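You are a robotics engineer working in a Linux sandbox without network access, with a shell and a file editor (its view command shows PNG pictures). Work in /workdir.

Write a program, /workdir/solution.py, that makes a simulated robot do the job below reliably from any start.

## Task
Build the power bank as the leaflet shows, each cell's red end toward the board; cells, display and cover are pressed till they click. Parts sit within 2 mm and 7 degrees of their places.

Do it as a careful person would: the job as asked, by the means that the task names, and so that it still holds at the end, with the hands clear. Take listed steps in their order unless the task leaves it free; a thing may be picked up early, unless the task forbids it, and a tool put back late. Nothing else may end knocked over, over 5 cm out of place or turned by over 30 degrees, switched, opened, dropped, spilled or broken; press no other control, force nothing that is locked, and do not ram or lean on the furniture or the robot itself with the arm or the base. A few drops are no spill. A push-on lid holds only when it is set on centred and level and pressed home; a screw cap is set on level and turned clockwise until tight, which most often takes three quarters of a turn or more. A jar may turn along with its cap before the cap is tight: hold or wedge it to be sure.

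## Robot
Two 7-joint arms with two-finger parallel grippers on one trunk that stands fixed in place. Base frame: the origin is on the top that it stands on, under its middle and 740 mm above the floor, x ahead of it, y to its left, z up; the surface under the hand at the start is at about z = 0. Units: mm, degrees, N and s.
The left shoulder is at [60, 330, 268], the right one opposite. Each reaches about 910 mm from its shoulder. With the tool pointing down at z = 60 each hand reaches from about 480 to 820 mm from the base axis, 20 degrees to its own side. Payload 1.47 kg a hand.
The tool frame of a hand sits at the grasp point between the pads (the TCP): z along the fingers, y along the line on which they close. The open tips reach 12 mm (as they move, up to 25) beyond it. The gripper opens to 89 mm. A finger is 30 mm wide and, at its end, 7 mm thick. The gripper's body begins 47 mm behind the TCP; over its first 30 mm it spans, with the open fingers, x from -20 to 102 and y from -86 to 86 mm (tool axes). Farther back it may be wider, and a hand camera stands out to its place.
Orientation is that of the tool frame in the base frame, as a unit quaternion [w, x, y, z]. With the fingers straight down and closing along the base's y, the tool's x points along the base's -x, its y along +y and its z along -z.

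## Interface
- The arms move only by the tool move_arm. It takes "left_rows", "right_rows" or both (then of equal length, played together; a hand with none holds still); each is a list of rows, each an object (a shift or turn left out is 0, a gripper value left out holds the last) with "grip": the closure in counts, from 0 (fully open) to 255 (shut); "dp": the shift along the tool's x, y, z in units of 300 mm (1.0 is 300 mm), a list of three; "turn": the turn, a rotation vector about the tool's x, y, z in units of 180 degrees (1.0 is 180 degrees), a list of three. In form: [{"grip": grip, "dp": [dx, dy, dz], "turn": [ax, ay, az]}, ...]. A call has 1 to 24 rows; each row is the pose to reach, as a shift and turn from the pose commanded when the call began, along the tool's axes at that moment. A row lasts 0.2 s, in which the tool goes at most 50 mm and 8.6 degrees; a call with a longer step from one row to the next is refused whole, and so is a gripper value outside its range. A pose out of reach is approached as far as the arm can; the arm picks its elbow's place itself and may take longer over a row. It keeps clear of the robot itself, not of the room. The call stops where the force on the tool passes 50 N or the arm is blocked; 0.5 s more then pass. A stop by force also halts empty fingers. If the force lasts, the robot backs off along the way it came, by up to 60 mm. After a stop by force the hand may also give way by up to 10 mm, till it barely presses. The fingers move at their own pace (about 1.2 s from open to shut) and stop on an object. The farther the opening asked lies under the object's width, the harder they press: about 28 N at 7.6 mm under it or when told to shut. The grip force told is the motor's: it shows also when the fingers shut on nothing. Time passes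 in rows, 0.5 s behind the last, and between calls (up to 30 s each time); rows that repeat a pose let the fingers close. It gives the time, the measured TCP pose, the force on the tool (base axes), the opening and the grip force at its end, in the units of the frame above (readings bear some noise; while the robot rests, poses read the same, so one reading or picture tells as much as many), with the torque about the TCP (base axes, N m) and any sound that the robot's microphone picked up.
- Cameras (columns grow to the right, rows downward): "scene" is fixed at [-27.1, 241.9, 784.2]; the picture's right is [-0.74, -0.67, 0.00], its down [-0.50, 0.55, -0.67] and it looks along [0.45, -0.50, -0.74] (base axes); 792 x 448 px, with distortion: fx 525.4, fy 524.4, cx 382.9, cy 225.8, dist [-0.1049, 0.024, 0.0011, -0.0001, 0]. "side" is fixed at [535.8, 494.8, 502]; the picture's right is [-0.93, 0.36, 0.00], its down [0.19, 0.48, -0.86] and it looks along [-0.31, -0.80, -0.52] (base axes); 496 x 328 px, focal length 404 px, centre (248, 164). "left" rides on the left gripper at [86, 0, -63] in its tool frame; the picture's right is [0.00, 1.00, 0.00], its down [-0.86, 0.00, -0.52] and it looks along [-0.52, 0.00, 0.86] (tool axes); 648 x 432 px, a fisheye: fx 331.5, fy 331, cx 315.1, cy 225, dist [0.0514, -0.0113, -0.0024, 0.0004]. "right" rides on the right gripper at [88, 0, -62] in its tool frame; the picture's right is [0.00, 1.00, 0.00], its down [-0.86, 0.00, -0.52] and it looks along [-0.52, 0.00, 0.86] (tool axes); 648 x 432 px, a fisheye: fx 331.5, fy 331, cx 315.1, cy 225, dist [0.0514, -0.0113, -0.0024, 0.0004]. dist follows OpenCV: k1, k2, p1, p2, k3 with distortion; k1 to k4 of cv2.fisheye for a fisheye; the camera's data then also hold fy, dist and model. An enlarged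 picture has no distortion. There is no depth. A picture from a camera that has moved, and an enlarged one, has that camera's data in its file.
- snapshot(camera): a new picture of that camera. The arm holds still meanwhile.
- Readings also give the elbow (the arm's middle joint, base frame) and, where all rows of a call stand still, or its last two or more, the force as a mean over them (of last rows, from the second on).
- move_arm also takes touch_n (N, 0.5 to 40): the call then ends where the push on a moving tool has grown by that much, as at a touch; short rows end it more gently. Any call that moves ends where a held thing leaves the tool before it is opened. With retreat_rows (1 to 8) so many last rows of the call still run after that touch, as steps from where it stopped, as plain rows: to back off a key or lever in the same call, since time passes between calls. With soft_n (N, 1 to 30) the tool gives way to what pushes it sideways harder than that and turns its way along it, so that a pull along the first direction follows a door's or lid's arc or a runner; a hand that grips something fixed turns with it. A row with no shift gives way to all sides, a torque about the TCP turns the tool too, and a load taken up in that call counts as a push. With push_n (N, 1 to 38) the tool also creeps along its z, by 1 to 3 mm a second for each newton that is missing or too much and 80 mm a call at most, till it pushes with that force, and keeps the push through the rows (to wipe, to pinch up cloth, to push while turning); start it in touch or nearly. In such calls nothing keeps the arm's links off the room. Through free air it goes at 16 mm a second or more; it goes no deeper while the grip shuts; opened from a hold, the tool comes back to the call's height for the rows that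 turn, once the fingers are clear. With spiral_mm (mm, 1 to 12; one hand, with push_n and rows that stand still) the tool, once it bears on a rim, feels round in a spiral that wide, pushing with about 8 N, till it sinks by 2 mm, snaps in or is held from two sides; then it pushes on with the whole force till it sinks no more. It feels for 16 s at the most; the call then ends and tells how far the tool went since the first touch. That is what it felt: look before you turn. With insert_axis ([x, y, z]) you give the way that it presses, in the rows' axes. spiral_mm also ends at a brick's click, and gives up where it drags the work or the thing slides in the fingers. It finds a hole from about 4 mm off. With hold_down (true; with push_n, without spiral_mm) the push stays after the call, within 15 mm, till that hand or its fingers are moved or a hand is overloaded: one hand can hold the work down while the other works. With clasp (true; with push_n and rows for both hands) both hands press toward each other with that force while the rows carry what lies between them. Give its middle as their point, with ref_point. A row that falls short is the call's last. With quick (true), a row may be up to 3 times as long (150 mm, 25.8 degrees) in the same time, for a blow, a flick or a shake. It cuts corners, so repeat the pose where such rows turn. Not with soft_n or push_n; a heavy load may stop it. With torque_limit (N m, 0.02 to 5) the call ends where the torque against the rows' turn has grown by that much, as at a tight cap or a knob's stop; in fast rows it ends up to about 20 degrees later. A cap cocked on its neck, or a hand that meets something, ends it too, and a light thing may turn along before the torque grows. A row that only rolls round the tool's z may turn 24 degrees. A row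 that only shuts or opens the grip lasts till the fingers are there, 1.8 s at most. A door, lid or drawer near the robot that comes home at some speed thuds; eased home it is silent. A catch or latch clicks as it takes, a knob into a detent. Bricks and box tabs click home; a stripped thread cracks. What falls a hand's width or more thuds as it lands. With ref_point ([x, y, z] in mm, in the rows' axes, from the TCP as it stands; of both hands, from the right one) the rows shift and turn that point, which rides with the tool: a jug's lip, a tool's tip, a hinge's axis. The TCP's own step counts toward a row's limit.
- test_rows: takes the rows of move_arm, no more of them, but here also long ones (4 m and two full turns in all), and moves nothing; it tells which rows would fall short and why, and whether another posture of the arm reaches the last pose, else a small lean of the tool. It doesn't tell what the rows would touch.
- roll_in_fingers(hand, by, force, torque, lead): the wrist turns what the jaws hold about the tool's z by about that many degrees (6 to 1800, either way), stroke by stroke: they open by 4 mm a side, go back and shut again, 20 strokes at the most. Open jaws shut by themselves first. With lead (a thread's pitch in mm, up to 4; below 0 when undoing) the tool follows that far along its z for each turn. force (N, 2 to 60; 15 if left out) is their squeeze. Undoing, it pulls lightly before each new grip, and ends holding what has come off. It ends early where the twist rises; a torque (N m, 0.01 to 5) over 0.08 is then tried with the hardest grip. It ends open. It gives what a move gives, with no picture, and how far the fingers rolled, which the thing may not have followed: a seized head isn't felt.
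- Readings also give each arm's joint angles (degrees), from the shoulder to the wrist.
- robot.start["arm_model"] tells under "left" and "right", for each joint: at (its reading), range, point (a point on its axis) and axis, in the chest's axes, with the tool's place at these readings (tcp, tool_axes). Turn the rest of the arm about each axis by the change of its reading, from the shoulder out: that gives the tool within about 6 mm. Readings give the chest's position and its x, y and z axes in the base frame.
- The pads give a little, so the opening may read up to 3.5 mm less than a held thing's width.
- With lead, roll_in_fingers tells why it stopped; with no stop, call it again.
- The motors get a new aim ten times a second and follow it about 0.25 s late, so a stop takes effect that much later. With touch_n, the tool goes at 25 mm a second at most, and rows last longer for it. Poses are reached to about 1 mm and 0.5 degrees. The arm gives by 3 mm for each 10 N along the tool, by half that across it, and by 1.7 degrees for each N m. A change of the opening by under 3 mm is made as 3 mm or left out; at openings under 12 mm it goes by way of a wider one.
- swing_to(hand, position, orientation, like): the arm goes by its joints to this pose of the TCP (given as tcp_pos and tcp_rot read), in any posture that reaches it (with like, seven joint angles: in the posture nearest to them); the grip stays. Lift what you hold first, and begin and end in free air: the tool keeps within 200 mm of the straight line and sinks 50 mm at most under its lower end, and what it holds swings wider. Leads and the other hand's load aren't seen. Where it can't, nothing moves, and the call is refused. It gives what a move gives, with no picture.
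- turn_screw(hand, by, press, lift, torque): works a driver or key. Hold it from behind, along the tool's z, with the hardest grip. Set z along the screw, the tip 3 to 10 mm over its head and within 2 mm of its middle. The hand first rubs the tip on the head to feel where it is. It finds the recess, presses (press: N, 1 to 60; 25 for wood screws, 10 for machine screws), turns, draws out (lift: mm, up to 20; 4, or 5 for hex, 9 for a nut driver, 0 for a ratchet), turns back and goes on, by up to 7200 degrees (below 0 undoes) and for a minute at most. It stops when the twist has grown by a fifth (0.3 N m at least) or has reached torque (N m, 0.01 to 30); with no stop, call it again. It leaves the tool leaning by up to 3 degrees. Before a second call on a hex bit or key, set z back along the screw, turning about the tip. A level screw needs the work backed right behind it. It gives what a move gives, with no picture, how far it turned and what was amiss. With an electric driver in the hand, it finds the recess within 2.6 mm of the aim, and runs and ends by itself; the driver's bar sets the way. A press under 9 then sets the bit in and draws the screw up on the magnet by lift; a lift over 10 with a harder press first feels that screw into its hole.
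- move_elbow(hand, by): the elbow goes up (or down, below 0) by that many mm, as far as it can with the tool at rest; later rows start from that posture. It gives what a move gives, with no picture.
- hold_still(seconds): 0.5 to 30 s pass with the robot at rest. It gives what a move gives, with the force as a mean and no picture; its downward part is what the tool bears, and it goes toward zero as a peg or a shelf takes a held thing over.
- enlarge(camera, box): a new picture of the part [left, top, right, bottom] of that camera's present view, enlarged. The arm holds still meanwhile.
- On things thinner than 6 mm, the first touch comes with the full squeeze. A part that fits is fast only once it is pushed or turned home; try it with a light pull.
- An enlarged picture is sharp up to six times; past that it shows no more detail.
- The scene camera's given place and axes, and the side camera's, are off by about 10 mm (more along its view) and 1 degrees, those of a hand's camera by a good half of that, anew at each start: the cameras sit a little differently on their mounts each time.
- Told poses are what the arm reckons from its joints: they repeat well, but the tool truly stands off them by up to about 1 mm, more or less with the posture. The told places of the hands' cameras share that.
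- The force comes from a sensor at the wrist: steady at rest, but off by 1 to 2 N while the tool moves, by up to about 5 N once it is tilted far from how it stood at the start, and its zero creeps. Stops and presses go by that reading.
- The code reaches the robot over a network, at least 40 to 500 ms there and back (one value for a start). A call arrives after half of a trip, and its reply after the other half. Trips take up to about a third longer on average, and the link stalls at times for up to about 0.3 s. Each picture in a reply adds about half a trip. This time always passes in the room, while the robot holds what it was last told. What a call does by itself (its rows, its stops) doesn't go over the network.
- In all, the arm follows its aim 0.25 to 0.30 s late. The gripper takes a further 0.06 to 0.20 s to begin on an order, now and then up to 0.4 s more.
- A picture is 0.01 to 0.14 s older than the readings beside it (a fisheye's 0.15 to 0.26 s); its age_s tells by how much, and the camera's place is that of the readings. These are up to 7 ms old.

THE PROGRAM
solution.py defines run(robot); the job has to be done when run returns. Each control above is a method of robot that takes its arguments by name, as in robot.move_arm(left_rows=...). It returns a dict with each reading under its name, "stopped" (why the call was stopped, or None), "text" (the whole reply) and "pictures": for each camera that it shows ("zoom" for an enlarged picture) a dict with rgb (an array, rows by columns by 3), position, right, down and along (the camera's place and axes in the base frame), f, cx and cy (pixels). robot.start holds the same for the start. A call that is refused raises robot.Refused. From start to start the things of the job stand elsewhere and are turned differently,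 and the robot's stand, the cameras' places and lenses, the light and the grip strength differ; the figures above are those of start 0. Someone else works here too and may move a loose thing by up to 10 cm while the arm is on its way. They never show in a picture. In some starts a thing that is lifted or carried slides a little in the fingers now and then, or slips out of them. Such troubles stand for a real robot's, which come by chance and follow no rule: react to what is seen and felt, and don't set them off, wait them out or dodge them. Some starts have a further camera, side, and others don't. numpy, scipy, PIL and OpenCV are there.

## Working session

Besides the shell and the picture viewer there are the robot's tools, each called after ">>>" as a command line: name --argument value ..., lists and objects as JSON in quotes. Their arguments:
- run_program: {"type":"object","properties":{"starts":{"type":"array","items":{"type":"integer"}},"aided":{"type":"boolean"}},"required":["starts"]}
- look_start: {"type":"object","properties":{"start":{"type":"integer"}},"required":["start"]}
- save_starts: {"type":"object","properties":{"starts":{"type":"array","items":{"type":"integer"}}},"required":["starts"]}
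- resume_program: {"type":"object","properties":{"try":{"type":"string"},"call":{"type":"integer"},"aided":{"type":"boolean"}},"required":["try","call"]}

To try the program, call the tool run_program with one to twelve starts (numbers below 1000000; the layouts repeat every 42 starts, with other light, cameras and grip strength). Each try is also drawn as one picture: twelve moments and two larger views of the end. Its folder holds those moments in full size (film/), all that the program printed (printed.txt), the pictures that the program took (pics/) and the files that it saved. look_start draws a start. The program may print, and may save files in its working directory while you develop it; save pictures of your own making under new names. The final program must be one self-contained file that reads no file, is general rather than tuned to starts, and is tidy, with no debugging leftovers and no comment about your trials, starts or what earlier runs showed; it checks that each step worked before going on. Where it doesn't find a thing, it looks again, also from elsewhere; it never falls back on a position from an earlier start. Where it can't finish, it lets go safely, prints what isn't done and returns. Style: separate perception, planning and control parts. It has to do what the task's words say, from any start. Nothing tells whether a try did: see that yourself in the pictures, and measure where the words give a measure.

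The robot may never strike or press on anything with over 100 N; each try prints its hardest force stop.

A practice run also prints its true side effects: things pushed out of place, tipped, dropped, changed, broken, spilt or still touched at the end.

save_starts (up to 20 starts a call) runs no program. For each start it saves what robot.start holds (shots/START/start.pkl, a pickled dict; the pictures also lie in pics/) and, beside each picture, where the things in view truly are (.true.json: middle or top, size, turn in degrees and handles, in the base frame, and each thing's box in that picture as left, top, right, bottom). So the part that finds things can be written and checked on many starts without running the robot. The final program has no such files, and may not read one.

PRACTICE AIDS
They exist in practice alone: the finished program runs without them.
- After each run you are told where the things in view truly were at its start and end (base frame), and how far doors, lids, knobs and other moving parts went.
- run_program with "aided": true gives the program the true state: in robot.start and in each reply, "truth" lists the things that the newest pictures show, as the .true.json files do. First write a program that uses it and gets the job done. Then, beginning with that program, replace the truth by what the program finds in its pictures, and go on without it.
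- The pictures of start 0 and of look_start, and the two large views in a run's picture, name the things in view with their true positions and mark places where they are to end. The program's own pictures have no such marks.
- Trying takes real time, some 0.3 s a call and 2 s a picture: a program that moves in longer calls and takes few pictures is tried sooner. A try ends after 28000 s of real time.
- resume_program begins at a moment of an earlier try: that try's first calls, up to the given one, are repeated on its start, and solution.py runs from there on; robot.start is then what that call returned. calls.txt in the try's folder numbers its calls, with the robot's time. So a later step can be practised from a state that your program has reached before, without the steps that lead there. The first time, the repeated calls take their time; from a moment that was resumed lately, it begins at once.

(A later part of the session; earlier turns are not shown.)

```bash
cd /workdir && cat src/j_task.py
```

```text
# ======================================================================== task

class Scout:
    """Finds the things with the hand camera and keeps track of where they lie."""
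    SHAPES = (CASE, COVER, CELL, BOARD, DISPLAY)
    SMALL = (BOARD, DISPLAY)
    VANTAGES = ((45, 340, 300, 0), (25, 340, 320, 45), (0, 340, 300, 0), (50, 380, 320, 35),
                (0, 340, 320, 40), (70, 330, 280, 0), (-15, 280, 280, 0))

    def __init__(self, pilot):
        self.pilot, self.hand, self.planner = pilot, pilot.hand, pilot.planner
        self.ground, self.leaflet_score = Ground(), 0.0
        self.loose = []      # the things on the bench, the case among them
        self.built = []      # the parts in the case: each shape with its place there
        self.reviews = []    # the tool poses from which troubles were looked into
        self.mirages = []    # the poses of finds that did not bear a closer look
        self.handled = set()    # the shapes of things that were reached for, and so may have fallen over

    # ---- what is known

    def known(self, *shapes):
        return [thing for thing in self.loose if thing.shape in shapes]

    @property
    def case(self):
        if not self.known(CASE):
            raise Trouble('the case is out of sight')
        return self.known(CASE)[0]

    def things(self, without=None):
        """All that lies on the bench; without the case, also without what is in it."""
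        loose = [thing for thing in self.loose if thing is not without]
        return (*loose, *(Thing(shape, case.pose @ place) for case in loose if case.shape is CASE
                          for shape, place in self.built))

    def lacking(self, shape):
        """How many things of a shape are still to be found."""
        needed = [CASE, *(part for part, _ in STEPS[len(self.built):])].count(shape)
        lies = (shape, *shape.fallen)
        return max(0, needed - len(self.known(*lies)) - (self.pilot.load.shape in lies))

    def is_taken(self, shape, place, but=None):
        """Whether a thing can't lie there, since another one does."""
        middle = apply(place, shape.middle)
        return any(distance(thing.pose, place) < 12 if thing.shape is shape
                   else CASE not in (shape, thing.shape) and thing.gap(middle) < 0 for thing in self.things(but))

    def looks(self, shape):
        """A shape as it looks by now."""
        return Case(self.built) if shape is CASE else shape

    # ---- looking from where the hand is

    def close_up(self, shape, place, margin, subject=None):
        """An enlarged picture of a thing that knows what else may hide it."""
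        view = self.hand.zoom(apply(place, shape.outline()), margin)
        if view is not None:
            others = list(self.things(subject))
            if self.pilot.held not in (None, subject):
                others.append(self.pilot.carried)
            view.blockers += [(thing.pose, *box) for thing in others for box in thing.shape.solids()]
        return view

    def refit(self, thing):
        """Measure a thing anew. Gives None if too little of it is in view; forgets it if it is gone."""
        view, looks = self.close_up(thing.shape, thing.pose, 14, thing), self.looks(thing.shape)
        if view is None or len(visible_edges(view, looks, thing.pose)[0]) < 50:
            return None
        fit = fit_lying(view, looks, thing.pose, 3, 3)
        if not fit.good(looks.evidence) and fit.good(0.45) and fit.shown < 0.6:
            return None
        if not fit.good(looks.evidence) or self.is_taken(thing.shape, fit.pose, thing):
            self.loose.remove(thing)
            return False
        thing.pose = fit.pose
        if thing.shape is BOARD and any(lies_on(thing, case) for case in self.known(CASE)):
            thing.pose = shifted(fit.pose, Board.GLARE * unit(fit.pose[:3, 3] - view.pose[:3, 3]))
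        return True

    def confirm(self, thing, unseen_too=False):
        """Measure a thing anew and make sure that it is still about where it was."""
        there = self.refit(thing)
        if not (unseen_too if there is None else there):
            raise Trouble(f'the {thing.shape.name} is not seen where it was', thing)

    def refit_held(self):
        """Measure how the held part sits in the fingers; tells whether that could be made out."""
        self.hand.settle()
        self.pilot.check_hold()
        held, guess = self.pilot.held, self.pilot.carried.pose
        fit = fit_held(self.close_up(held.shape, guess, 10, held), held.shape, guess, int(abs(held.place[1, 1]) > 0.7))
        if fit.good(0.5):
            held.place = inverse(self.hand.pose) @ fit.pose
        return fit.good(0.5)

    def in_sight(self, view, points):
        """Which points lie on the bench, and not under or behind the leaflet."""
        room = self.planner.room
        seen = (box_distance(points, np.eye(4), (*BENCH[0], -99), (*BENCH[1], 99)) < 8) & (room.base_gap(points) > 0)
        if room.leaflet:
            sheet = room.leaflet.pose @ Leaflet.SHEET, (-225, 15, -12), (225, 335, -10)
            seen &= (room.leaflet.gap(points) > -6) & ~view.hidden(points, [sheet])
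        return seen

    def scan(self, tint_map, shapes, anywhere):
        """Seek the lacking things by their colours: upright before fallen, and in the open before on other things."""
        view = tint_map.view
        for shape, fallen, on_things in itertools.product(shapes, (False, True), (False, True)[:1 + anywhere]):
            def allowed(points):
                return (self.in_sight(view, points) & apart(points, self.known(shape))
                        & (apart(points, self.things()) != on_things))

            lies = shape.fallen * (shape in self.handled) if fallen else (shape,)
            if lies and self.lacking(shape):
                strayed = anywhere or shape in self.handled
                for guess, _ in tint_map.propose(lies[0], allowed, self.lacking(shape) + 2 + strayed, strayed):
                    if self.lacking(shape) and apart(guess[None, :3, 3], self.known(shape))[0]:
                        self.examine(lies, on_top(view, lies[0], guess, self.things()) if on_things else guess)

    def examine(self, lies, guess):
        """Count a thing as found if a close-up bears out one of these shapes."""
        view, fitter = self.close_up(lies[0], guess, 18), fit_lying if self.hand.camera.calibrated else fit_roughly
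        fits = {shape: fitter(view, self.looks(shape), guess, 8, shape.vagueness) for shape in lies}
        for shape, fit in sorted(fits.items(), key=lambda entry: -entry[1].quality):
            if (fit.good(shape.evidence + tilt_of(fit.pose) / 200) and fit.shown > 0.5
                    and self.in_sight(view, fit.pose[None, :3, 3])[0] and not self.is_taken(shape, fit.pose)
                    and all(distance(fit.pose, place) > 15 for place in self.mirages)):
                self.loose.append(Thing(shape, fit.pose))
                return

    def sweep(self, shapes, anywhere=False, spots=()):
        """Seek the lacking things from where the hand is; the small ones also round some spots and each other."""
        view, small = self.hand.snapshot(), [shape for shape in shapes if shape in self.SMALL]
        bench = bench_colour(view)

        def scan_round(points):
            for point in points:
                if any(map(self.lacking, small)) and view.inside(view.project(point), 30):
                    self.scan(TintMap(self.hand.zoom([point], 105), bench), small, anywhere)

        tint_map = TintMap(view, bench)
        self.ground.add(tint_map)
        scan_round(spots)
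        self.scan(tint_map, shapes, anywhere)
        if self.leaflet_score < 0.5:
            for place, score in tint_map.propose(LEAFLET, lambda points: points[:, 0] > 400, 1):
                if score > max(self.leaflet_score, 0.28):
                    self.planner.room.leaflet, self.leaflet_score = Thing(LEAFLET, place), score
        scan_round([thing.middle for thing in self.known(*self.SMALL)])

    # ---- looking from elsewhere

    def find(self, shapes, leaflet_score=0.0):
        """Go from vantage to vantage until all things of these shapes are found; gives the new finds."""
        before = list(self.loose)
        tiles = [(x, y, 5) for x in range(90, 600, 160) for y in range(-400, 180, 160)]
        for thorough, spot in itertools.product((False, True), self.VANTAGES):
            if not any(map(self.lacking, shapes)) and (thorough or self.leaflet_score >= leaflet_score):
                break
            if self.pilot.go_to_any([vantage(self.planner, *spot)], self.things()):
                self.sweep(shapes, thorough, tiles * thorough)
        missing = [shape.name for shape in shapes if self.lacking(shape)]
        if missing:
            self.mirages.clear()
            raise Trouble('not found: ' + ', '.join(missing), weight=5)
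        return [thing for thing in self.loose if thing not in before]

    def regain(self, shapes):
        """Find those things of these shapes that were lost, and look closely at each."""
        finds = self.find(shapes)
        for thing in finds:
            self.review(thing.middle)
        if any(map(self.lacking, shapes)):
            self.mirages += [thing.pose for thing in finds if thing not in self.loose]
            raise Trouble('a find does not bear a closer look')

    def review(self, point):
        """Look at what lies round a point, from a side not yet tried, and seek there what is lacking."""
        if not self.pilot.held:
            self.pilot.open_to(OPEN, self.things())
        point = np.r_[point[:2], 10]
        tools = [tool for tool in looks_at(self.planner, self.hand.mount, self.pilot.load, point, 190)
                 if not any(near(tool, old, 25) for old in self.reviews)]
        if self.pilot.go_to_any(sorted(tools[:9], key=lambda tool: angle_between(tool, self.hand.pose)),
                                self.things()):
            self.reviews.append(self.hand.pose)
            if any(map(self.lacking, self.SHAPES)):
                self.sweep(self.SHAPES, True, [point])
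            if False in [self.refit(thing) for thing in list(self.loose) if thing.gap(point) < 50]:
                self.sweep(self.SHAPES, True, [point])

    def calibrate(self):
        """Learn how the camera sits on the hand, from views of the case from many sides."""
        case, sightings = self.case, []
        for tool in most_varied(looks_at(self.planner, self.hand.mount, self.pilot.load, case.middle, 195), 8):
            if self.pilot.go_to_any([tool], self.things()):
                view = self.close_up(CASE, case.pose, 20, case)
                fit = fit_roughly(view, CASE, case.pose, 20, 4)
                if fit.good(0.8):
                    case.pose = fit.pose
                    sightings.append((view, fit.pose))
        if len(sightings) >= 5:
            case.pose, residual = calibrate(self.hand.camera, sightings)
            if residual < 2.5:
                self.hand.camera.calibrated = True
                self.ground, self.leaflet_score, self.loose = Ground(), 0.0, [case]
                return
        self.hand.camera.error[:] = 0
        self.loose.clear()
        raise Trouble('the views of the case disagree', weight=3)


class Builder:
    """Takes the leaflet's steps. Each pass does what the known state asks for, so troubles only cost a pass."""
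    PLAIN_GRIP = 22.0    # a part that has no grip this plain is first laid somewhere else
    PATIENCE = 14        # troubles that one step may meet
    LEANS = (0, 10, 20, 30)

    def __init__(self, robot):
        self.hand, self.spare = Hand(robot, 'right'), Hand(robot, 'left')
        arm, self.spare_arm = Arm(robot.start, 'right'), Arm(robot.start, 'left')
        self.planner = Planner(arm, Room(arm.shoulder, self.spare_arm.shoulder))
        self.pilot = Pilot(self.hand, self.planner)
        self.scout = Scout(self.pilot)
        self.checked_case, self.failed_grips = None, []
        self.clicks, self.silent_presses = 0, 0

    def build(self):
        """Tells whether all steps were done."""
        park(self.spare, self.spare_arm)
        scout, troubles, last = self.scout, 0, None
        while len(scout.built) < len(STEPS) and troubles <= self.PATIENCE:
            try:
                if last is not None:
                    self.recover(last)
                    last = None
                if self.advance(*self.step):
                    troubles, self.failed_grips, scout.reviews, scout.mirages = 0, [], [], []
            except Trouble as trouble:
                troubles, last = troubles + trouble.weight, trouble
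                print(f'{self.step[0].name}: {trouble}')
        return len(scout.built) == len(STEPS)

    @property
    def step(self):
        """The next part's shape and its seat in the case; the display's seat follows the board."""
        shape, seat = STEPS[len(self.scout.built)]
        if shape is DISPLAY:
            board = self.scout.built[0][1]
            seat = flat_pose(*board[:2, 3], Case.BOARD_SEAT[2, 3], yaw_of(board)) @ Board.DISPLAY_SEAT
        return shape, seat

    def advance(self, shape, seat):
        """Do the next thing toward a step; tells whether the step is done."""
        scout = self.scout
        if not self.hand.camera.calibrated:
            scout.find([CASE])
            scout.calibrate()
            scout.find(scout.SHAPES, 0.45)
        scout.regain([CASE] if self.pilot.held else scout.SHAPES)
        if self.pilot.held:
            if self.pilot.held.shape is shape:
                self.place(shape, seat)
            else:
                self.put_aside()
            return False
        for part in scout.known(shape):
            if self.rests_on(part, seat) and self.silent_presses < 3:
                self.press_home(part, seat)
                return True
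        if shape is COVER and not scout.reviews:
            scout.review(scout.case.middle)
        fallen = scout.known(*shape.fallen)
        if fallen:
            self.tip_over(fallen[0])
        else:
            self.make_case_workable()
            self.fetch(shape, seat)
        return False

    def recover(self, trouble):
        """Come clear of whatever the hand is near, and look into the trouble."""
        point = trouble.thing.middle if trouble.thing else self.hand.pose[:3, 3]
        low = self.hand.pose[2, 3] < 120
        if self.hand.pose[2, 3] < 65:
            self.pilot.back_off(CARRY if self.pilot.held else 35)
        if self.hand.camera.calibrated and (trouble.thing or low):
            self.scout.review(point)

    def finish(self):
        """Lay down what is still held and take the hand away."""
        try:
            if self.pilot.held:
                self.put_aside()
            self.pilot.go_to_any([raised(self.planner.hub, 100), self.planner.hub], self.scout.things())
        except Trouble as trouble:
            print(trouble)

    # ---- taking

    def plan(self, thing, releases, limit, hovering=False):
        tool = self.hand.pose
        grips = [grip for grip in all_grips(thing, tool, limit) if (not hovering or near(grip.hover, tool, 25))
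                 and not any(near(grip.tool, failed, 5) for failed in self.failed_grips)]
        others = self.scout.things(thing)
        plan = plan_transfer(self.planner, self.pilot.here, thing, grips, others, releases, hovering)
        if plan is None and thing.shape is not CASE and lies_on(thing, self.scout.case):
            others = [Thing(HollowCase(), other.pose) if other.shape is CASE else other for other in others]
            plan = plan_transfer(self.planner, self.pilot.here, thing, grips, others, releases, hovering)
        return plan

    @contextmanager
    def trying(self, grip):
        """A grip that meets trouble is not chosen again."""
        self.failed_grips.append(grip.tool)
        yield
        self.failed_grips.pop()

    def take(self, thing, releases, limit=np.inf):
        """Take a thing by a grip that suits one of releases(load); tells whether there was such a grip."""
        pilot, scout = self.pilot, self.scout
        for _ in range(3):
            plan = self.plan(thing, releases, limit)
            if plan is None:
                return False
            with self.trying(plan.grip):
                pilot.begin(plan.begin, scout.things())
                pilot.open_to(plan.grip.opening, scout.things())
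                pilot.make(Move(plan.grip.hover, pilot.load, scout.things(), free=True))
            scout.confirm(thing)
            for other in list(scout.loose):
                if other is not thing and other.gap(apply(plan.grip.tool, (0, 0, 20))) < plan.grip.opening / 2 + 25:
                    scout.confirm(other, unseen_too=True)
            plan = self.plan(thing, releases, limit, hovering=True)
            if plan:
                break
        else:
            raise Trouble(f'no grip of the {thing.shape.name} bears a closer look', thing)
        scout.handled.add(thing.shape)
        with self.trying(plan.grip):
            pilot.close_on(thing, plan.grip)
        scout.loose.remove(thing)
        pilot.back_off(CARRY)
        return True

    def fetch(self, shape, seat):
        """Take a part for its seat; an awkward one is laid in the open first."""
        def take_any(limit):
            return any(self.take(part, lambda load: self.seat_releases(load, seat, part), limit)
                       for part in self.choices(shape, seat))

        self.clicks, self.silent_presses = self.hand.clicks, 0
        if take_any(self.PLAIN_GRIP):
            return
        moved = any(map(self.move_away, self.choices(shape, seat)))
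        if not ((moved and take_any(self.PLAIN_GRIP)) or take_any(np.inf)):
            self.make_room([*self.choices(shape, seat), Thing(shape, self.scout.case.pose @ seat)], 'take')

    def choices(self, shape, seat):
        """The parts for a seat, the nearest first; but if some lie on the case, only those."""
        case = self.scout.case
        parts = sorted(self.scout.known(shape), key=lambda part: distance(part.pose, case.pose @ seat))
        return [part for part in parts if lies_on(part, case)] or parts

    def make_room(self, parts, purpose):
        """With no way to any of these parts, lay a thing elsewhere that hems one of them in."""
        self.failed_grips.clear()
        for part, thing in sorted(itertools.product(parts, self.scout.loose), key=lambda pair: spacing(*pair)):
            if spacing(part, thing) < 25 and apart(part.middle[None], [thing])[0] and self.move_away(thing):
                raise Trouble(f'the {thing.shape.name} was in the way', part)
        raise Trouble(f'there is no way to {purpose} the {parts[0].shape.name}', parts[0], 3)

    # ---- laying things elsewhere

    def spare_places(self, thing):
        return free_places(self.planner, thing, self.scout.things(thing), self.scout.ground)

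    def take_for(self, thing, places):
        return self.take(thing, lambda load: set_down_poses(load, places, 1.2))

    def shift(self, thing, places):
        """Lay a thing at one of the places; tells whether there was a way to take it."""
        if not self.take_for(thing, places):
            return False
        self.lay_down(places)
        return True

    def move_away(self, thing):
        """Lay a thing in the open; the case, where the hand can work at it."""
        places = self.spare_places(thing)
        if thing.shape is CASE:
            places = list(itertools.islice((place for place in places[:60] if workable(self.planner, place, 0)), 6))
        return self.shift(thing, places)

    def put_aside(self):
        self.lay_down(self.spare_places(self.pilot.carried))

    def lay_down(self, places):
        thing = self.set_down(places)
        self.scout.loose.append(thing)
        self.scout.confirm(thing)

    def set_down(self, places):
        """Lower the held thing at one of the places until it touches, and let go."""
        pilot, scout = self.pilot, self.scout
        if pilot.held.shape in scout.SHAPES:
            scout.refit_held()
        for tools in (set_down_poses(pilot.held, places, -9)[:400], as_held(self.hand.pose, pilot.carried, places)):
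            stops = self.planner.in_reach([raised(tool, 30) for tool in tools], pilot.held)
            if pilot.go_to_any(stops[:24], scout.things()):
                break
        else:
            raise Trouble(f'there is no place for the {pilot.held.shape.name}')
        pilot.feel_to(raised(self.hand.pose, -35), 4.0)
        return pilot.let_go()

    def tip_over(self, part):
        """Turn a fallen part onto its next face. If the hand can't lean so far there, first lay it where it can."""
        def tipped(places):
            return [place @ tip for place in places for tip in part.shape.tipped()]

        def handy(place):
            return self.plan(Thing(part.shape, place), lambda load: set_down_poses(load, tipped([place]), 1.2), np.inf)

        places, name = self.spare_places(part), part.shape.name
        if self.take_for(part, tipped(places)):
            raise Trouble(f'the {name} lay on a wrong face and was tipped over', self.set_down(tipped(places)))
        outward = [place for place in places if abs(wrap(yaw_of(place) - self.planner.bearing(place[:3, 3]))) < 25]
        if self.shift(part, list(itertools.islice(filter(handy, outward[::4][:20]), 5))):
            raise Trouble(f'the {name} lies on a wrong face')
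        self.make_room([part], 'turn')

    def make_case_workable(self):
        """Lay the case elsewhere if the hand has no room to work at it."""
        case = self.scout.case
        if self.checked_case is None or distance(self.checked_case, case.pose) > 10:
            if not any(workable(self.planner, case.pose, lean) for lean in (0, self.LEANS[-1])):
                self.move_away(case)
            self.checked_case = self.scout.case.pose

    # ---- building in

    def seat_releases(self, load, seat, part=None):
        return seat_releases(self.planner, load, self.scout.case.pose @ seat, self.scout.things(part))

    def place(self, shape, seat):
        """Bring the held part over its seat, line it up by sight, lower it and let go."""
        pilot, scout = self.pilot, self.scout
        if not any(self.lower(shape, seat) for _ in range(3)):
            self.begin_anew(f'the {shape.name} does not go down into its seat')
        part = pilot.let_go()
        scout.loose.append(part)
        if shape is not COVER:
            scout.confirm(scout.case)
        part.pose = scout.case.pose @ raised(seat, shape.proud)
        scout.confirm(part)
        if not self.rests_on(part, seat):
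            raise Trouble(f'the {shape.name} lies askew', part)

    def lower(self, shape, seat):
        """One attempt to lower the held part onto its seat; tells whether it got there."""
        pilot, scout = self.pilot, self.scout
        # The cover would hide the case, so it stops beside it for the look.
        asides = np.outer((72, -72) if shape is COVER else (0,), scout.case.pose[:3, 1])
        stops = [raised(shifted(tool, aside), CARRY) for tool in self.seat_releases(pilot.held, seat)
                 for aside in asides]
        if not pilot.go_to_any(stops, scout.things()):
            self.begin_anew(f'there is no way to the seat of the {shape.name}')
        self.look_at_held()
        scout.confirm(scout.case)
        pilot.make(Move(raised(self.release(seat), 8), pilot.held, scout.things(), free=shape is COVER))
        self.look_at_held()
        if shape is not COVER:
            scout.confirm(scout.case)
        release = self.release(seat)
        pilot.slide(raised(release, 4), 3.0)
        return pilot.feel_to(raised(release, -0.3), 4.0, 1.5) < shape.play[2]

    def begin_anew(self, reason):
        """Lay the held part aside, so that it can be taken in a better way."""
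        self.put_aside()
        raise Trouble(reason, self.scout.case)

    def look_at_held(self):
        if not self.scout.refit_held():
            self.begin_anew(f'the {self.pilot.held.shape.name} does not sit in the fingers as it should')

    def release(self, seat):
        releases = self.seat_releases(self.pilot.held, seat)
        if not releases:
            self.begin_anew('the fingers have no room at the seat')
        return min(releases, key=lambda tool: angle_between(tool, self.hand.pose))

    def rests_on(self, part, seat):
        off = difference(self.scout.case.pose @ seat, part.pose)
        off[2] -= np.clip(off[2], 0, part.shape.proud)
        return np.all(np.abs(off) <= part.shape.play)

    def press_home(self, part, seat):
        """Press a resting part with the shut finger tips until it clicks, and count it as built in."""
        scout, shape = self.scout, part.shape
        found_home = self.silent_presses and difference(scout.case.pose @ seat, part.pose)[2] < shape.proud / 3
        if shape.presses and not found_home:
            self.press(Thing(shape, scout.case.pose @ raised(seat, shape.proud)))
            if self.hand.clicks == self.clicks:
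                self.silent_presses += 1
                raise Trouble(f'the {shape.name} did not click', part)
        self.clicks, self.silent_presses = self.hand.clicks, 0
        scout.loose.remove(part)
        scout.built.append((shape, inverse(scout.case.pose) @ part.pose if shape is BOARD else seat))

    def press(self, part):
        """Press straight down on a part, harder each time, until there is a click."""
        pilot, hand, shape = self.pilot, self.hand, part.shape
        hand.set_width(0)
        if not any(pilot.go_to_any([raised(tool, 12) for tool in press_poses(part, hand.pose, lean)],
                                   self.scout.things()) for lean in self.LEANS):
            raise Trouble(f'there is no way to press the {shape.name}', part, 3)
        touching = raised(hand.pose, -12)
        for force in shape.presses:
            pilot.slide(raised(touching, 3), 5.0)
            pilot.feel_to(raised(touching, -3 - shape.proud - 0.35 * force), force, 1.5)
            if hand.clicks > self.clicks:
                break
        pilot.slide(raised(touching, 12), 8.0)


def run(robot):
    builder = Builder(robot)
    try:
        done = builder.build()
    finally:
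        builder.finish()
    left = [shape.name for shape, _ in STEPS[len(builder.scout.built):]]
    print('The power bank is built.' if done else 'Not built in: ' + ', '.join(left))
```

```bash
cd /workdir && cat src/h_grips.py
```

```text
@dataclass(eq=False)
class Grip:
    """A tool pose that takes a part, and where the part then is in the tool frame."""
    hold: Hold
    tool: np.ndarray
    place: np.ndarray
    opening: float
    cost: float

    def back(self, length):
        return nudged(self.tool, (0, 0, -length, 0, 0, 0))

    @property
    def hover(self):
        return self.back(55)


def skewed_extent(shape, hold, skew):
    """How much farther a part reaches toward each finger when the hand is skewed against it."""
    half, length = hold.width / 2, shape.high[1 if hold.turn else 0]
    c, s = np.cos(np.radians(skew)), abs(np.sin(np.radians(skew)))
    return round(min(half * c + length * s, (half + 15 * s) / c) - half)


def all_grips(thing, tool_now, limit):
    """The grips of a thing up to a cost, the plainest first; of equals, the one that the tool turns less for."""
    grips, shape = [], thing.shape
    for hold in shape.holds:
        back, across = pose((0, 0, -tip_reach(hold.width))), rot('z', hold.turn)
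        askew = [(rot('x', roll) @ rot('z', skew), abs(roll) * (1 if roll in shape.rolls else 5) + 2 * abs(skew),
                  skewed_extent(shape, hold, skew)) for roll in hold.rolls for skew in hold.skews]
        for pitch, flip in itertools.product(np.arange(-hold.pitch, hold.pitch + 1, 10), (0, 180)):
            lean = rot('y', pitch)
            rotation = across @ lean @ rot('z', flip) @ DOWN
            # A leaning finger holds with its lower corner, which therefore comes near the middle.
            corner = 15 * np.sign(pitch) * (max(0.0, 1 - abs(pitch) / 40) * np.eye(3)[0] - lean[:, 0])
            sink = min(0.07 * abs(pitch), 2.4) * (shape.low[2] < 0)
            for (rank, level), offset in itertools.product(enumerate(hold.levels), hold.offsets):
                tool = pose(across @ (corner + (offset, 0, level - sink)), rotation) @ back
                cost = hold.cost + 0.4 * abs(offset - hold.offsets[0]) + 0.6 * abs(pitch) + 5 * rank
                # The shutting fingers turn a skewed part about this point, till it is square to them.
                pivot, place = np.array((0 if hold.turn else offset, 0, 0)), inverse(tool)
                grips += [Grip(hold, thing.pose @ pose(pivot - turn @ pivot, turn) @ tool, place,
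                               hold.width + 2 * (play + wider), cost + more + tight)
                          for turn, more, wider in askew for play, tight in ((5.5, 0), (2.7, 7))
                          if cost + more + tight <= limit]
    return sorted(grips, key=lambda grip: grip.cost - grip.tool[:3, 0] @ tool_now[:3, 0])


def clear_grips(planner, grips, others):
    """Those of the grips for which the hand has room, each with the swivels that reach it."""
    for first in range(0, len(grips), 120):
        batch, found = grips[first:first + 120], []
        for opening in {grip.opening for grip in batch}:
            group, load = [grip for grip in batch if grip.opening == opening], Load(opening)
            margins = planner.hand_margins(np.array([grip.tool for grip in group]), load, others)[0]
            group = list(itertools.compress(group, margins.min(axis=1) >= 0))
            if group:
                found += zip(group, planner.reachable(np.array([grip.tool for grip in group]), load))
        yield from sorted((entry for entry in found if entry[1].any()), key=lambda entry: batch.index(entry[0]))


def release_width(width):
    return width + 4.5


def seat_releases(planner, load, seat, things):
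    """Tool poses from which the held part can be let go onto its seat, the gentlest first."""
    shape, found = load.shape, []
    falls = np.arange(0, shape.drop + 0.1, 0.5)
    for roll in shape.rolls:
        tools = np.array([seat @ pose((0, 0, shape.proud + fall), rot('x', roll)) @ inverse(load.place)
                          for fall in falls])
        clear = planner.hand_margins(tools, Load(release_width(load.width)), things)[0].min(axis=1) >= 0
        if clear.any():
            found.append((falls[clear][0] + 0.5 * abs(roll), tools[clear][0]))
    return [tool for _, tool in sorted(found, key=lambda entry: entry[0])]


def free_places(planner, thing, others, ground):
    """Poses at which a thing could lie well in reach and well apart from the others; on even ground first."""
    shape, spots = thing.shape, np.mgrid[160:460:20, -330:30:20].reshape(2, -1).T
    radii = np.linalg.norm(spots - planner.arm.shoulder[:2], axis=1)
    footprint = grid((shape.low[0] - 4, shape.high[0] + 4), (shape.low[1] - 12, shape.high[1] + 12), 0, (13, 5))
    found = []
    for (x, y), turn in itertools.product(spots[(radii > 280) & (radii < 440)], (0, 30, -30, 60, -60, 90, -90, 180)):
        place = flat_pose(x, y, 1.5 - shape.low[2], yaw_of(thing.pose) + turn)
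        points = apply(place, footprint)
        if all(other.gap(points).min() > 12 for other in others) and planner.room.gap(points).min() > 70:
            evenness = ground.evenness(points[thing.gap(points) > 10])
            found.append((distance(place, thing.pose) + 0.3 * abs(turn) - 3000 * min(evenness, 0.97), place))
    return [place for _, place in sorted(found, key=lambda entry: entry[0])]


def set_down_poses(load, places, clearance):
    """The tool poses that bring the held part to one of the places and leave the hand so high over the bench."""
    tools, spheres = np.reshape(places, (-1, 4, 4)) @ inverse(load.place), hand_spheres(load.width)
    return tools[np.min(tools[:, 2, :3] @ spheres[:, :3].T + tools[:, 2, 3:] - spheres[:, 3], axis=1) > clearance]


def as_held(tool, thing, places):
    """The tool poses that bring a held thing down at one of the places just as it is turned."""
    height = thing.outline()[:, 2].min()
    return [shifted(tool, (*(place[:2, 3] - thing.pose[:2, 3]), -height)) for place in places[:400]]


def lies_on(part, case):
    """Whether some of a part is over the case."""
    points = apply(inverse(case.pose), np.r_[part.outline(), [part.middle]])
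    return bool(np.any(np.all(np.abs(points[:, :2]) < np.array(case.shape.high[:2]) - 2, axis=1)))


def spacing(a, b):
    """About how far two things are apart."""
    low, high = a.shape.low, a.shape.high
    points = grid((low[0], high[0]), (low[1], high[1]), a.shape.middle[2], (9, 3))
    return float(b.gap(apply(a.pose, points)).min())


def pick_moves(thing, grip, others, hovering):
    empty, held = Load(grip.opening), Load(grip.hold.width, thing.shape, grip.place)
    above = grip.back(APPROACH[0]) if hovering else grip.hover
    return [Move(above, empty, (thing, *others), free=not hovering), Move(grip.tool, empty, others),
            Move(raised(grip.tool, CARRY), held, others)]


def place_moves(load, release, others):
    return [Move(raised(release, 40), load, others, free=True), Move(release, load, others)]


@dataclass
class Transfer:
    begin: Beginning
    grip: Grip
    release: np.ndarray


def plan_transfer(planner, here, thing, grips, others, releases, hovering):
    """A way to take a thing by one of the grips and bring it to one of releases(load).

    A hand that hovers already keeps its posture, and may use up some of the margins left for the unforeseen."""
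    tried, slack = [], 5.0 * hovering
    for grip, swivels in clear_grips(planner, grips, others):
        if sum(angle_between(grip.tool, tool) < 1 for tool in tried) >= 2:
            continue
        load = Load(grip.hold.width, thing.shape, grip.place)
        goals = planner.in_reach(releases(load)[:24], load)[:3]
        if not len(goals):
            continue
        for begin in [here] if hovering else planner.beginnings(here, swivels):
            angles = planner.rehearse(begin.angles, begin.tool, pick_moves(thing, grip, others, hovering), slack)
            for goal in goals if angles is not None else ():
                lifted = raised(grip.tool, CARRY)
                if planner.rehearse(angles, lifted, place_moves(load, goal, others), slack) is not None:
                    return Transfer(begin, grip, goal)
        tried.append(grip.tool)
        if len(tried) > 30:
            break
    return None


def press_poses(thing, tool_now, lean):
    """Tool poses that put the shut finger tips on the middle of a part; along it and least turned first.

    A leaning hand presses with the lower corner of its tips."""
    top = thing.pose @ pose((0, 0, thing.shape.high[2]))
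    tools = [top @ pose(rotation=rot('z', turn) @ rot('y', tilt) @ DOWN) @ pose((15 * np.sign(tilt), 0, -tip_reach(0)))
             for turn in range(0, 360, 30) for tilt in {lean, -lean}]
    return sorted(tools, key=lambda tool: -tool[:3, 0] @ tool_now[:3, 0] - 9 * abs(tool[:3, 0] @ top[:3, 0]))


def workable(planner, place, lean):
    """Whether the hand can bring every part to a case at this pose and press it, leaning no more than so."""
    for shape, seat in STEPS:
        part = Thing(shape, place @ seat)
        grips = all_grips(part, planner.hub, 0.6 * lean + 1)
        if (next(clear_grips(planner, grips, ()), None) is None
                or not len(planner.in_reach(press_poses(part, planner.hub, lean), Load(0)))):
            return False
    return True


def look_pose(mount, point, distance_mm, heading, pitch=0.0, roll=0.0):
    """The tool pose from which the camera (at 'mount' in the tool frame) has a point in its middle."""
    rotation = rot('z', heading) @ DOWN @ rot('y', pitch) @ rot('x', roll)
    return pose(point - rotation @ apply(mount, (0, 0, distance_mm)), rotation)


def looks_at(planner, mount, load, point, distance_mm):
    """The tool poses in reach from which the camera sees a point; the plainest first."""
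    return planner.in_reach([look_pose(mount, point, distance_mm, 180 + planner.bearing(point) + turn, pitch, roll)
                             for pitch, roll in ((0, 0), (20, 0), (5, 20), (5, -20), (-15, 0), (35, 0))
                             for turn in (0, 35, -35, 70, -70, 105, -105, 140, -140)], load)


def most_varied(tools, count):
    """Some of the tool poses that differ most in their turn, in the order of their headings."""
    chosen = list(tools[:1])
    while len(chosen) < min(count, len(tools)):
        ways = np.array([np.r_[tool[:3, 0], 3 * tool[:3, 2]] for tool in (*chosen, *tools)])
        gaps = np.linalg.norm(ways[len(chosen):, None] - ways[:len(chosen)], axis=-1).min(axis=1)
        chosen.append(tools[gaps.argmax()])
    return sorted(chosen, key=lambda tool: wrap(course_of(tool)[3] - course_of(tools[0])[3]))


def vantage(planner, bearing, radius, height, pitch):
    """A tool pose high over the bench, with the camera on the side away from the arm's base."""
    x, y, _ = planner.arm.shoulder + rot('z', bearing) @ (radius, 0, 0)
    return pose((x, y, height), rot('z', bearing + 180) @ DOWN @ rot('y', pitch))
```

```bash
cd /workdir && sed -n 1,330p src/b_parts.py
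```

```text
# ======================================================================== parts

BENCH = ((0, -500), (680, 180))    # corners of the area in which the parts may lie

# Mixes of red, green, blue and tealness that are higher on the inner side of an edge than on the outer side.
DARK = (-0.33, -0.34, -0.33, 0.0)
BLACK = (-0.33, -0.34, -0.33, -2.0)
WHITE = (0.0, 0.5, 0.5, 0.0)
NOT_WHITE = (0.0, -0.5, -0.5, 0.0)
PALE = (0.0, 0.0, 1.0, 0.0)
RED = (1.0, -1.0, 0.0, 0.0)
WARM = (1.0, 0.0, 0.0, 0.0)
TEAL = (-1.0, 1.0, 0.0, 0.0)
MAGENTA = (0.5, -1.0, 0.5, 0.0)
RED_NOT_PURPLE = (0.7, 0.0, -0.7, 0.0)
GREEN = (-0.3, 0.7, -0.9, 0.0)
BLUE = (-1.0, 0.0, 1.0, 0.0)
ANY = (0.0, 0.0, 0.0, 0.0)    # for an edge whose outer side may be lighter or darker


@dataclass
class Edges:
    """Points on a thing's edges, with the way along, the way out and the colour inside."""
    points: np.ndarray
    along: np.ndarray
    out: np.ndarray
    colour: np.ndarray

    def __getitem__(self, keep):
        return Edges(self.points[keep], self.along[keep], self.out[keep], self.colour[keep])

    def __len__(self):
        return len(self.points)

    @staticmethod
    def join(pieces):
        return Edges(*(np.concatenate([getattr(piece, name) for piece in pieces])
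                       for name in ('points', 'along', 'out', 'colour')))

    def moved(self, place):
        return Edges(apply(place, self.points), self.along @ place[:3, :3].T, self.out @ place[:3, :3].T, self.colour)

    def facing(self, eye):
        return np.sum((eye - self.points) * self.out, axis=1) > 0


def line(a, b, out, colour, gap=1.0, margin=0.5):
    a, b = np.asarray(a, float), np.asarray(b, float)
    length = np.linalg.norm(b - a)
    count = max(2, int((length - 2 * margin) / gap + 1.437))
    share = np.linspace(margin, length - margin, count)[:, None] / length
    return Edges(a + share * (b - a), *(np.tile(np.asarray(v, float), (count, 1))
                                        for v in (unit(b - a), out, colour)))


def mirrored(lines):
    """Lines, each as (from, to, way out, colour), and their mirror images across y."""
    return Edges.join([line(*(np.multiply(v, (1, sign, 1)) for v in (a, b, out)), colour, 0.6, 0.3)
                       for a, b, out, colour in lines for sign in (1, -1)])


def rectangle(xs, ys, z, colour, gap=1.0, margin=0.5, sides='xXyY'):
    """Edges of a level rectangle; x and y name its low sides, X and Y its high ones."""
    (x0, x1), (y0, y1) = sorted(xs), sorted(ys)
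    ends = {'x': ((x0, y0), (x0, y1), (-1, 0, 0)), 'X': ((x1, y0), (x1, y1), (1, 0, 0)),
            'y': ((x0, y0), (x1, y0), (0, -1, 0)), 'Y': ((x0, y1), (x1, y1), (0, 1, 0))}
    return Edges.join([line((*ends[s][0], z), (*ends[s][1], z), ends[s][2], colour, gap, margin)
                       for s in sides])


def silhouette(xs, ys, zs, colour, eye, gap=1.0, margin=0.5, sides='xXyY'):
    """Outline of an upright box: the top of the walls turned away, the foot of the others."""
    foot, top = (rectangle(xs, ys, z, colour, gap, margin, sides) for z in zs)
    return Edges.join([foot[foot.facing(eye)], top[~top.facing(eye)]])


def ring(x, radius, angles, axial, radial, colour):
    """An arc round the x axis whose way out is axial or radial."""
    c, s, ones = np.cos(angles), np.sin(angles), np.ones(len(angles))
    return Edges(np.c_[x * ones, radius * c, radius * s], np.c_[0 * c, -s, c],
                 np.c_[axial * ones, radial * c, radial * s], np.tile(colour, (len(angles), 1)))


def grid(xs, ys, z, counts):
    return np.array([(x, y, z) for x in np.linspace(*xs, counts[0]) for y in np.linspace(*ys, counts[1])])


def patch(tint, xs, ys, z, counts=(3, 3)):
    """A level grid of points that show one tint ('!' before it: any other)."""
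    return tint, grid(xs, ys, z, counts)


def reddish(colours):
    r, g, b = colours.T
    return (r - g > 0.12 * (r + g)) & (r > b)


@dataclass
class Hold:
    """A way to take a part: across its y (turn 0) or its x (turn 90), the finger tips down to a level.

    The hand may be offset along the part, rolled and skewed against it, and pitched by up to so much."""
    turn: float
    width: float
    levels: tuple
    offsets: tuple
    rolls: tuple = (0,)
    skews: tuple = (0,)
    pitch: float = 30
    cost: float = 0.0


def cramped_holds(x, y, z):
    """Ways to take a small block that reaches so far from its frame, for where the fingers have little room."""
    return tuple(Hold(turn, 2 * half, (max(z - 5, 2.6), z - 3.5), tuple(length * np.array((0, 0.4, -0.4, 0.8, -0.8))),
                      pitch=50, cost=23) for turn, half, length in ((0, y, x), (90, x, y)))


class Shape:
    """A kind of thing: its box, its edges as seen from an eye, and the walls that hide them."""
    name, low, high, walls, holds = '', (0, 0, 0), (0, 0, 0), (), ()
    patches = ()    # how it looks from afar; the first patch is the one that is sought first
    ground = ()     # patches of what lies round it at its usual place
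    level = 1.5     # about how high its frame is when it lies on the bench
    spread = (6, 6, 4, 1.5, 1.5, 10)    # how far off a guess of its pose may be, along and about each axis
    settled = (6, 6, 4, 0.01, 0.01, 10)    # the same if it lies flat
    tolerance = 0.25    # how far an edge in a picture may be from its place
    evidence = 0.6      # the share of its edges that must be there for it to count as seen
    twin = None     # a pose, in its own frame, in which it looks much the same
    yaws, vagueness = (-180, 180), 12    # the turns in which it is sought, and how far off that may leave them
    rolls = (0,)    # turns about its x that make no difference to it
    proud = 0.0     # how far over its seat it rests before the click
    drop = 1.5      # how far over that it may be let go
    presses = ()    # the forces with which it is pressed home, one after the other
    play = (1.6, 1.6, 3.0, 7, 7, 5)    # how far off its seat it may rest, along and about each axis
    fallen = ()     # its shapes when it has fallen on another face; from afar they all look like the first
    tips = ()       # of such a shape: turns about its y from which it tips onto a face nearer to the upright

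    def edges(self, eye):
        raise NotImplementedError

    def gap(self, points):
        return box_distance(points, np.eye(4), self.low, self.high)

    def outline(self):
        return corners(self.low, self.high)

    def solids(self):
        """Boxes that hide what is behind the thing."""
        return [(self.low, self.high)]

    def has_colours(self, sample, eye):
        """Whether the colours in view, which sample(points) gives, may be its own."""
        return True

    def tipped(self):
        """The poses from which it tips onto the spot where it lay."""
        turned = [pose(rotation=rot('y', angle)) for angle in self.tips]
        pivots = [min(apply(place, self.outline()), key=lambda corner: corner[2]) for place in turned]
        return [shifted(place, (-np.sign(angle) * self.high[0] - x, 0, self.drop - z))
                for angle, place, (x, _, z) in zip(self.tips, turned, pivots)]

    @property
    def middle(self):
        return (np.array(self.low) + self.high) / 2


class Case(Shape):
    name, low, high = 'case', (-88.8, -23.5, 0), (88.8, 23.5, 13)
    settled, vagueness = (3, 3, 0.4, 0.2, 0.2, 3), 4
    RIM, DIVIDER, FLOOR = 9.8, 11.9, 2.0
    BAYS, LANES = (-20.8, 50.0), (-11.05, 11.05)
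    BOARD_SEAT = pose((-71.55, 0, 7.0))
    COVER_SEAT = pose((0, 0, RIM))
    WALLS = ([((-89, 21.4, 0), (89, 23.3, 9.4)), ((-89, -23.3, 0), (89, -21.4, 9.4)), ((-86, -20, 0), (-84.5, 20, 9))]
             + [((x - 2.6, -20, 0), (x + 2.6, 20, 11.5)) for x in (-56.3, 14.6, 85.4)]
             + [((x + dx - 3.3, -1.8, 0), (x + dx + 3.3, 1.8, 11)) for x in BAYS for dx in (-23.9, 23.9)])
    holds = (Hold(0, 47, (2.5,), (0, 15, -15, 30, -30, 50, -50, 68, -68)),)
    patches = (patch('teal', (14, 15), (-12, 12), 9, (1, 3)), patch('vivid', (-50, 80), (-14, 14), 8, (8, 3)),
               patch('red', (-49, -43), (-11, 11), 7, (2, 2)), patch('red', (22, 28), (-11, 11), 7, (2, 2)),
               patch('teal', (85, 86), (-14, 14), 8, (1, 4)), patch('!teal', (-80, 80), (-30, 30), 6, (8, 2)),
               patch('!teal', (-95, 95), (-15, 15), 6, (2, 3)))

    def __init__(self, content=()):
        """The content, each part's shape with its place, hides some edges; the cells bring their own."""
        self.cells = [(shape, place) for shape, place in content if isinstance(shape, Cell)]
        taken = [tuple(place[:2, 3]) for _, place in self.cells]
        self.marks = [piece for spot in itertools.product(self.BAYS, self.LANES) if spot not in taken
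                      for piece in self._marks(*spot)]
        self.tolerance = 0.4 if self.cells else Shape.tolerance
        self.walls = self.WALLS + [(place[:3, 3] + low, place[:3, 3] + high)
                                   for shape, place in content for low, high in shape.solids()]

    def _marks(self, x, y):
        yield rectangle((x - 30, x - 17.95), (y - 7, y + 7), self.FLOOR, RED, 1.5, 1.5)
        yield rectangle((x + 20.8, x + 28.9), (y - 0.9, y + 0.9), self.FLOOR, WARM, 1.5, 0.6)
        x, y = x - 24.15, y + 0.8
        for sign, tip in ((-1, 'xy'), (1, 'XY')):
            yield rectangle((x + sign * 0.9, x + sign * 4.2), (y - 0.9, y + 0.9), self.FLOOR, WHITE, 1, 0.6,
                            'yY' + tip[0])
            yield rectangle((x - 0.9, x + 0.9), (y + sign * 0.9, y + sign * 4.2), self.FLOOR, WHITE, 1, 0.6,
                            'xX' + tip[1])

    def edges(self, eye):
        outer = Edges.join([silhouette((-88.8, 88.8), (-23.5, 23.5), (1.0, self.RIM), TEAL, eye, gap, 7.5, sides)
                            for gap, sides in ((2, 'yY'), (0.8, 'xX'))])
        inner = rectangle((-86.9, 86.9), (-21.6, 21.6), self.RIM, DARK, 2, 6, 'xyY')
        pieces = [*self.marks, outer, inner[~inner.facing(eye)]]
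        for shape, place in self.cells:
            cell = shape.edges(apply(inverse(place), eye)).moved(place)
            # Of a cell's long edges, only an outer and upper one stands out well.
            sharp = (cell.out[:, 1] * place[1, 3] > 0) & (cell.out[:, 2] > 0)
            pieces.append(cell[sharp | (np.abs(cell.along[:, 0]) < 0.9)])
        return Edges.join(pieces)

    def gap(self, points):
        solids = [((-88.8, -23.5, 0), (88.8, 23.5, self.RIM)), ((-88.8, -4, 0), (-86, 4, 13)),
                  ((9, -23.5, 0), (20, 23.5, 13)), ((82.8, -23.5, 0), (88.8, 23.5, 13)),
                  ((-58.4, -21, 0), (-53.7, 21, self.DIVIDER))]
        return np.min([box_distance(points, np.eye(4), *solid) for solid in solids], axis=0)

    def solids(self):
        return self.walls

    @classmethod
    def cell_seat(cls, bay, lane):
        return pose((cls.BAYS[bay], cls.LANES[lane], cls.FLOOR + Cell.RADIUS))


class HollowCase(Case):
    """The case for finger tips that reach into its bays. Its walls and ribs count thicker than they are."""

    def gap(self, points):
        def from_box(*box):
            return box_distance(points, np.eye(4), *box)

        solid = np.minimum(super().gap(points), from_box((-88.8, -29.5, 0), (88.8, 29.5, self.RIM)))
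        bays = [-from_box((x - 32.3, -20.8, self.FLOOR), (x + 32.3, 20.8, 99)) for x in self.BAYS]
        ribs = [from_box((x + dx - 3.3, -2.6, 0), (x + dx + 3.3, 2.6, 11)) for x in self.BAYS for dx in (-23.9, 23.9)]
        return np.min([np.max([solid, *bays], axis=0), *ribs], axis=0)


class BoardUpsideDown(Shape):
    """A plain green plate."""
    name, low, high = 'board', (-12.5, -18, 0), (12.5, 18, 7.2)
    holds = (Hold(0, 36, (2.2,), (0, 9.5, -9.5), pitch=60), *cramped_holds(*high))
    spread, evidence, tips, drop, yaws = (6, 6, 4, 5, 5, 10), 0.7, (103, -103), 4.5, (-90, 90)
    patches = (patch('green', (-9, 9), (-15, 15), 7, (3, 5)), patch('!green', (-17, 17), (-12, 12), 7, (2, 3)),
               patch('!green', (-8, 8), (-23, 23), 7, (3, 2)))

    def edges(self, eye):
        return silhouette((-12.5, 12.5), (-18, 18), (5.7, 7.2), GREEN, eye)

    def has_colours(self, sample, eye):
        r, g, b = sample(self.patches[0][1]).T
        return np.sum(g > 1.2 * np.maximum(r, b)) > 8


class Board(Shape):
    name, low, high = 'board', (-12.5, -18, 0), (12.5, 18, 7)
    fallen = (BoardUpsideDown(),)
    DISPLAY_SEAT = pose((4.8, 0, 4.9))
    GLARE = 1.4    # against the dark inside of the case its shells look larger, and so nearer by this much
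    holds = (Hold(0, 36, (2.6,), (-4, 0)), *cramped_holds(*high))
    drop, level, twin, play = 4.0, 7.0, flat_pose(-15.7, 0, 0, 180), (1.5, 1.5, 2.0, 5, 5, 5)
    patches = (patch('light', (-9.5, -6), (7, 14), 7, (2, 3)), patch('light', (-9.5, -6), (-14, -7), 7, (2, 3)),
               patch('dark', (1, 10), (-15, 15), 6, (3, 5)), patch('!light', (-9, -6), (0, 0), 5, (3, 1)))
    ground = (patch('!light', (-17, -17), (-14, 14), 3, (1, 5)), patch('!light', (-8, -8), (-22, 22), 3, (1, 2)),
              patch('!dark', (18, 18), (-14, 14), 0, (1, 4)))

    def has_colours(self, sample, eye):
        """The USB shells are much lighter than what lies behind them."""
        shells, frame = (sample(grid(xs, (-15, 15), 7, (2, 4))) for xs in ((-9.5, -6), (1, 10)))
        return min(len(shells), len(frame)) < 4 or np.median(shells) > 1.4 * np.median(frame)

    def edges(self, eye):
        """The two USB shells, the black blocks and frame behind them, and the foot of the green board."""
        lines = [((-11.5, 3.26, 6.8), (-4, 3.26, 6.8), (0, -1, 0), WARM)]
        outer = mirrored([((-11.5, 17.6, 6.8), (-4, 17.6, 6.8), (0, 1, 0), WARM),
                          ((-1, 17.8, 6.8), (11.5, 17.8, 6.8), (0, 1, 0), BLACK)])
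        if eye[0] < 0:
            lines += [((-3.45, 4, 6.8), (-3.45, 17, 6.8), (1, 0, 0), WARM),
                      ((11.9, 14.8, 6.65), (11.9, 17.4, 6.65), (1, 0, 0), BLACK),
                      ((11.9, 0, 6.7), (11.9, 13, 6.7), (1, 0, 0), BLACK),
                      ((-12.5, 0, 0), (-12.5, 17.5, 0), (-1, 0, 0), GREEN)]
        else:
            lines += [((-3.45, 4, 7.3), (-3.45, 17, 7.3), (1, 0, 0), WARM),
                      ((-12.2, 4, 7.15), (-12.2, 17, 7.15), (-1, 0, 0), WARM),
                      ((12.3, 0, 0), (12.3, 17.5, 0), (1, 0, 0), GREEN)]
        if eye[0] < -12.5 - 0.3 * eye[2]:
            lines += [((-12.5, 5.5, 4.1), (-12.5, 15.7, 4.1), (0, 0, -1), BLUE),
                      ((-12.5, 16.7, 2.2), (-12.5, 16.7, 6), (0, 1, 0), DARK)]
        return Edges.join([mirrored(lines), outer[~outer.facing(eye)]])


class DisplayOnFace(Shape):
    """A plain white block."""
    name, low, high = 'display', (-6, -12, 0), (6, 12, 8)
    holds = (Hold(0, 24, (2.2, 3.0), (0, 2, -2), pitch=60), *cramped_holds(*high))
    spread, evidence, tips, yaws = (6, 6, 4, 5, 5, 10), 0.7, (74, -74, 68, -68), (-90, 90)
    patches = (patch('white', (-2, 2), (-4, 4), 9, (2, 3)), patch('white', (-2.5, 2.5), (-9.5, 9.5), 9, (3, 2)),
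               patch('!white', (-8.5, 8.5), (-10, 10), 9, (2, 6)), patch('!white', (-4, 4), (-16, 16), 9, (3, 2)))

    def edges(self, eye):
        (x, y, z), top = self.high, self.high[2] - 0.2
        ridges = rectangle((0.2 - x, x - 0.2), (0.2 - y, y - 0.2), top, WHITE, 0.8, 0.8)
        steep = np.sum(unit(eye - ridges.points) * ridges.out, axis=1) > 0.2
        return Edges.join([ridges[steep], silhouette((-x, x), (-y, y), (0.2, z - 0.2), ANY, eye, 0.8, 0.8)])

    def has_colours(self, sample, eye):
        x, y, z = self.high
        top = sample(grid((2 - x, x - 2), (2 - y, y - 2), z, (3, 9)))
        return len(top) > 17 and np.percentile(top, 20) > 0.6 * np.percentile(top, 80) and not reddish(top).any()


class DisplayOnEdge(DisplayOnFace):
    """It stands on a long side or on an end, with its face toward +x (side 1) or -x (side -1)."""

    def __init__(self, side, width, height):
        self.low, self.high = (-4, -width / 2, 0), (4, width / 2, height)
        self.holds = (Hold(0, width, (height - 8,), (0,), pitch=60), *cramped_holds(*self.high))
        self.side, self.tips = side, (-66 * side, -56 * side)
        self.vagueness = 90 if height > width else Shape.vagueness

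    def edges(self, eye):
        _, y, z = self.high
        face = rectangle((1.1 - z / 2, z / 2 - 1.1), (1.1 - y, y - 1.1), 3.95, NOT_WHITE, 0.6)
        shown = [face.moved(pose(self.middle, rot('y', 90 * self.side)))] * int(self.side * unit(eye)[0] > 0.25)
        uprights = [line((3.75 * a, (y - 0.25) * b, 0), (3.75 * a, (y - 0.25) * b, z), (a, b, 0), ANY, 0.8, 1.5)
```

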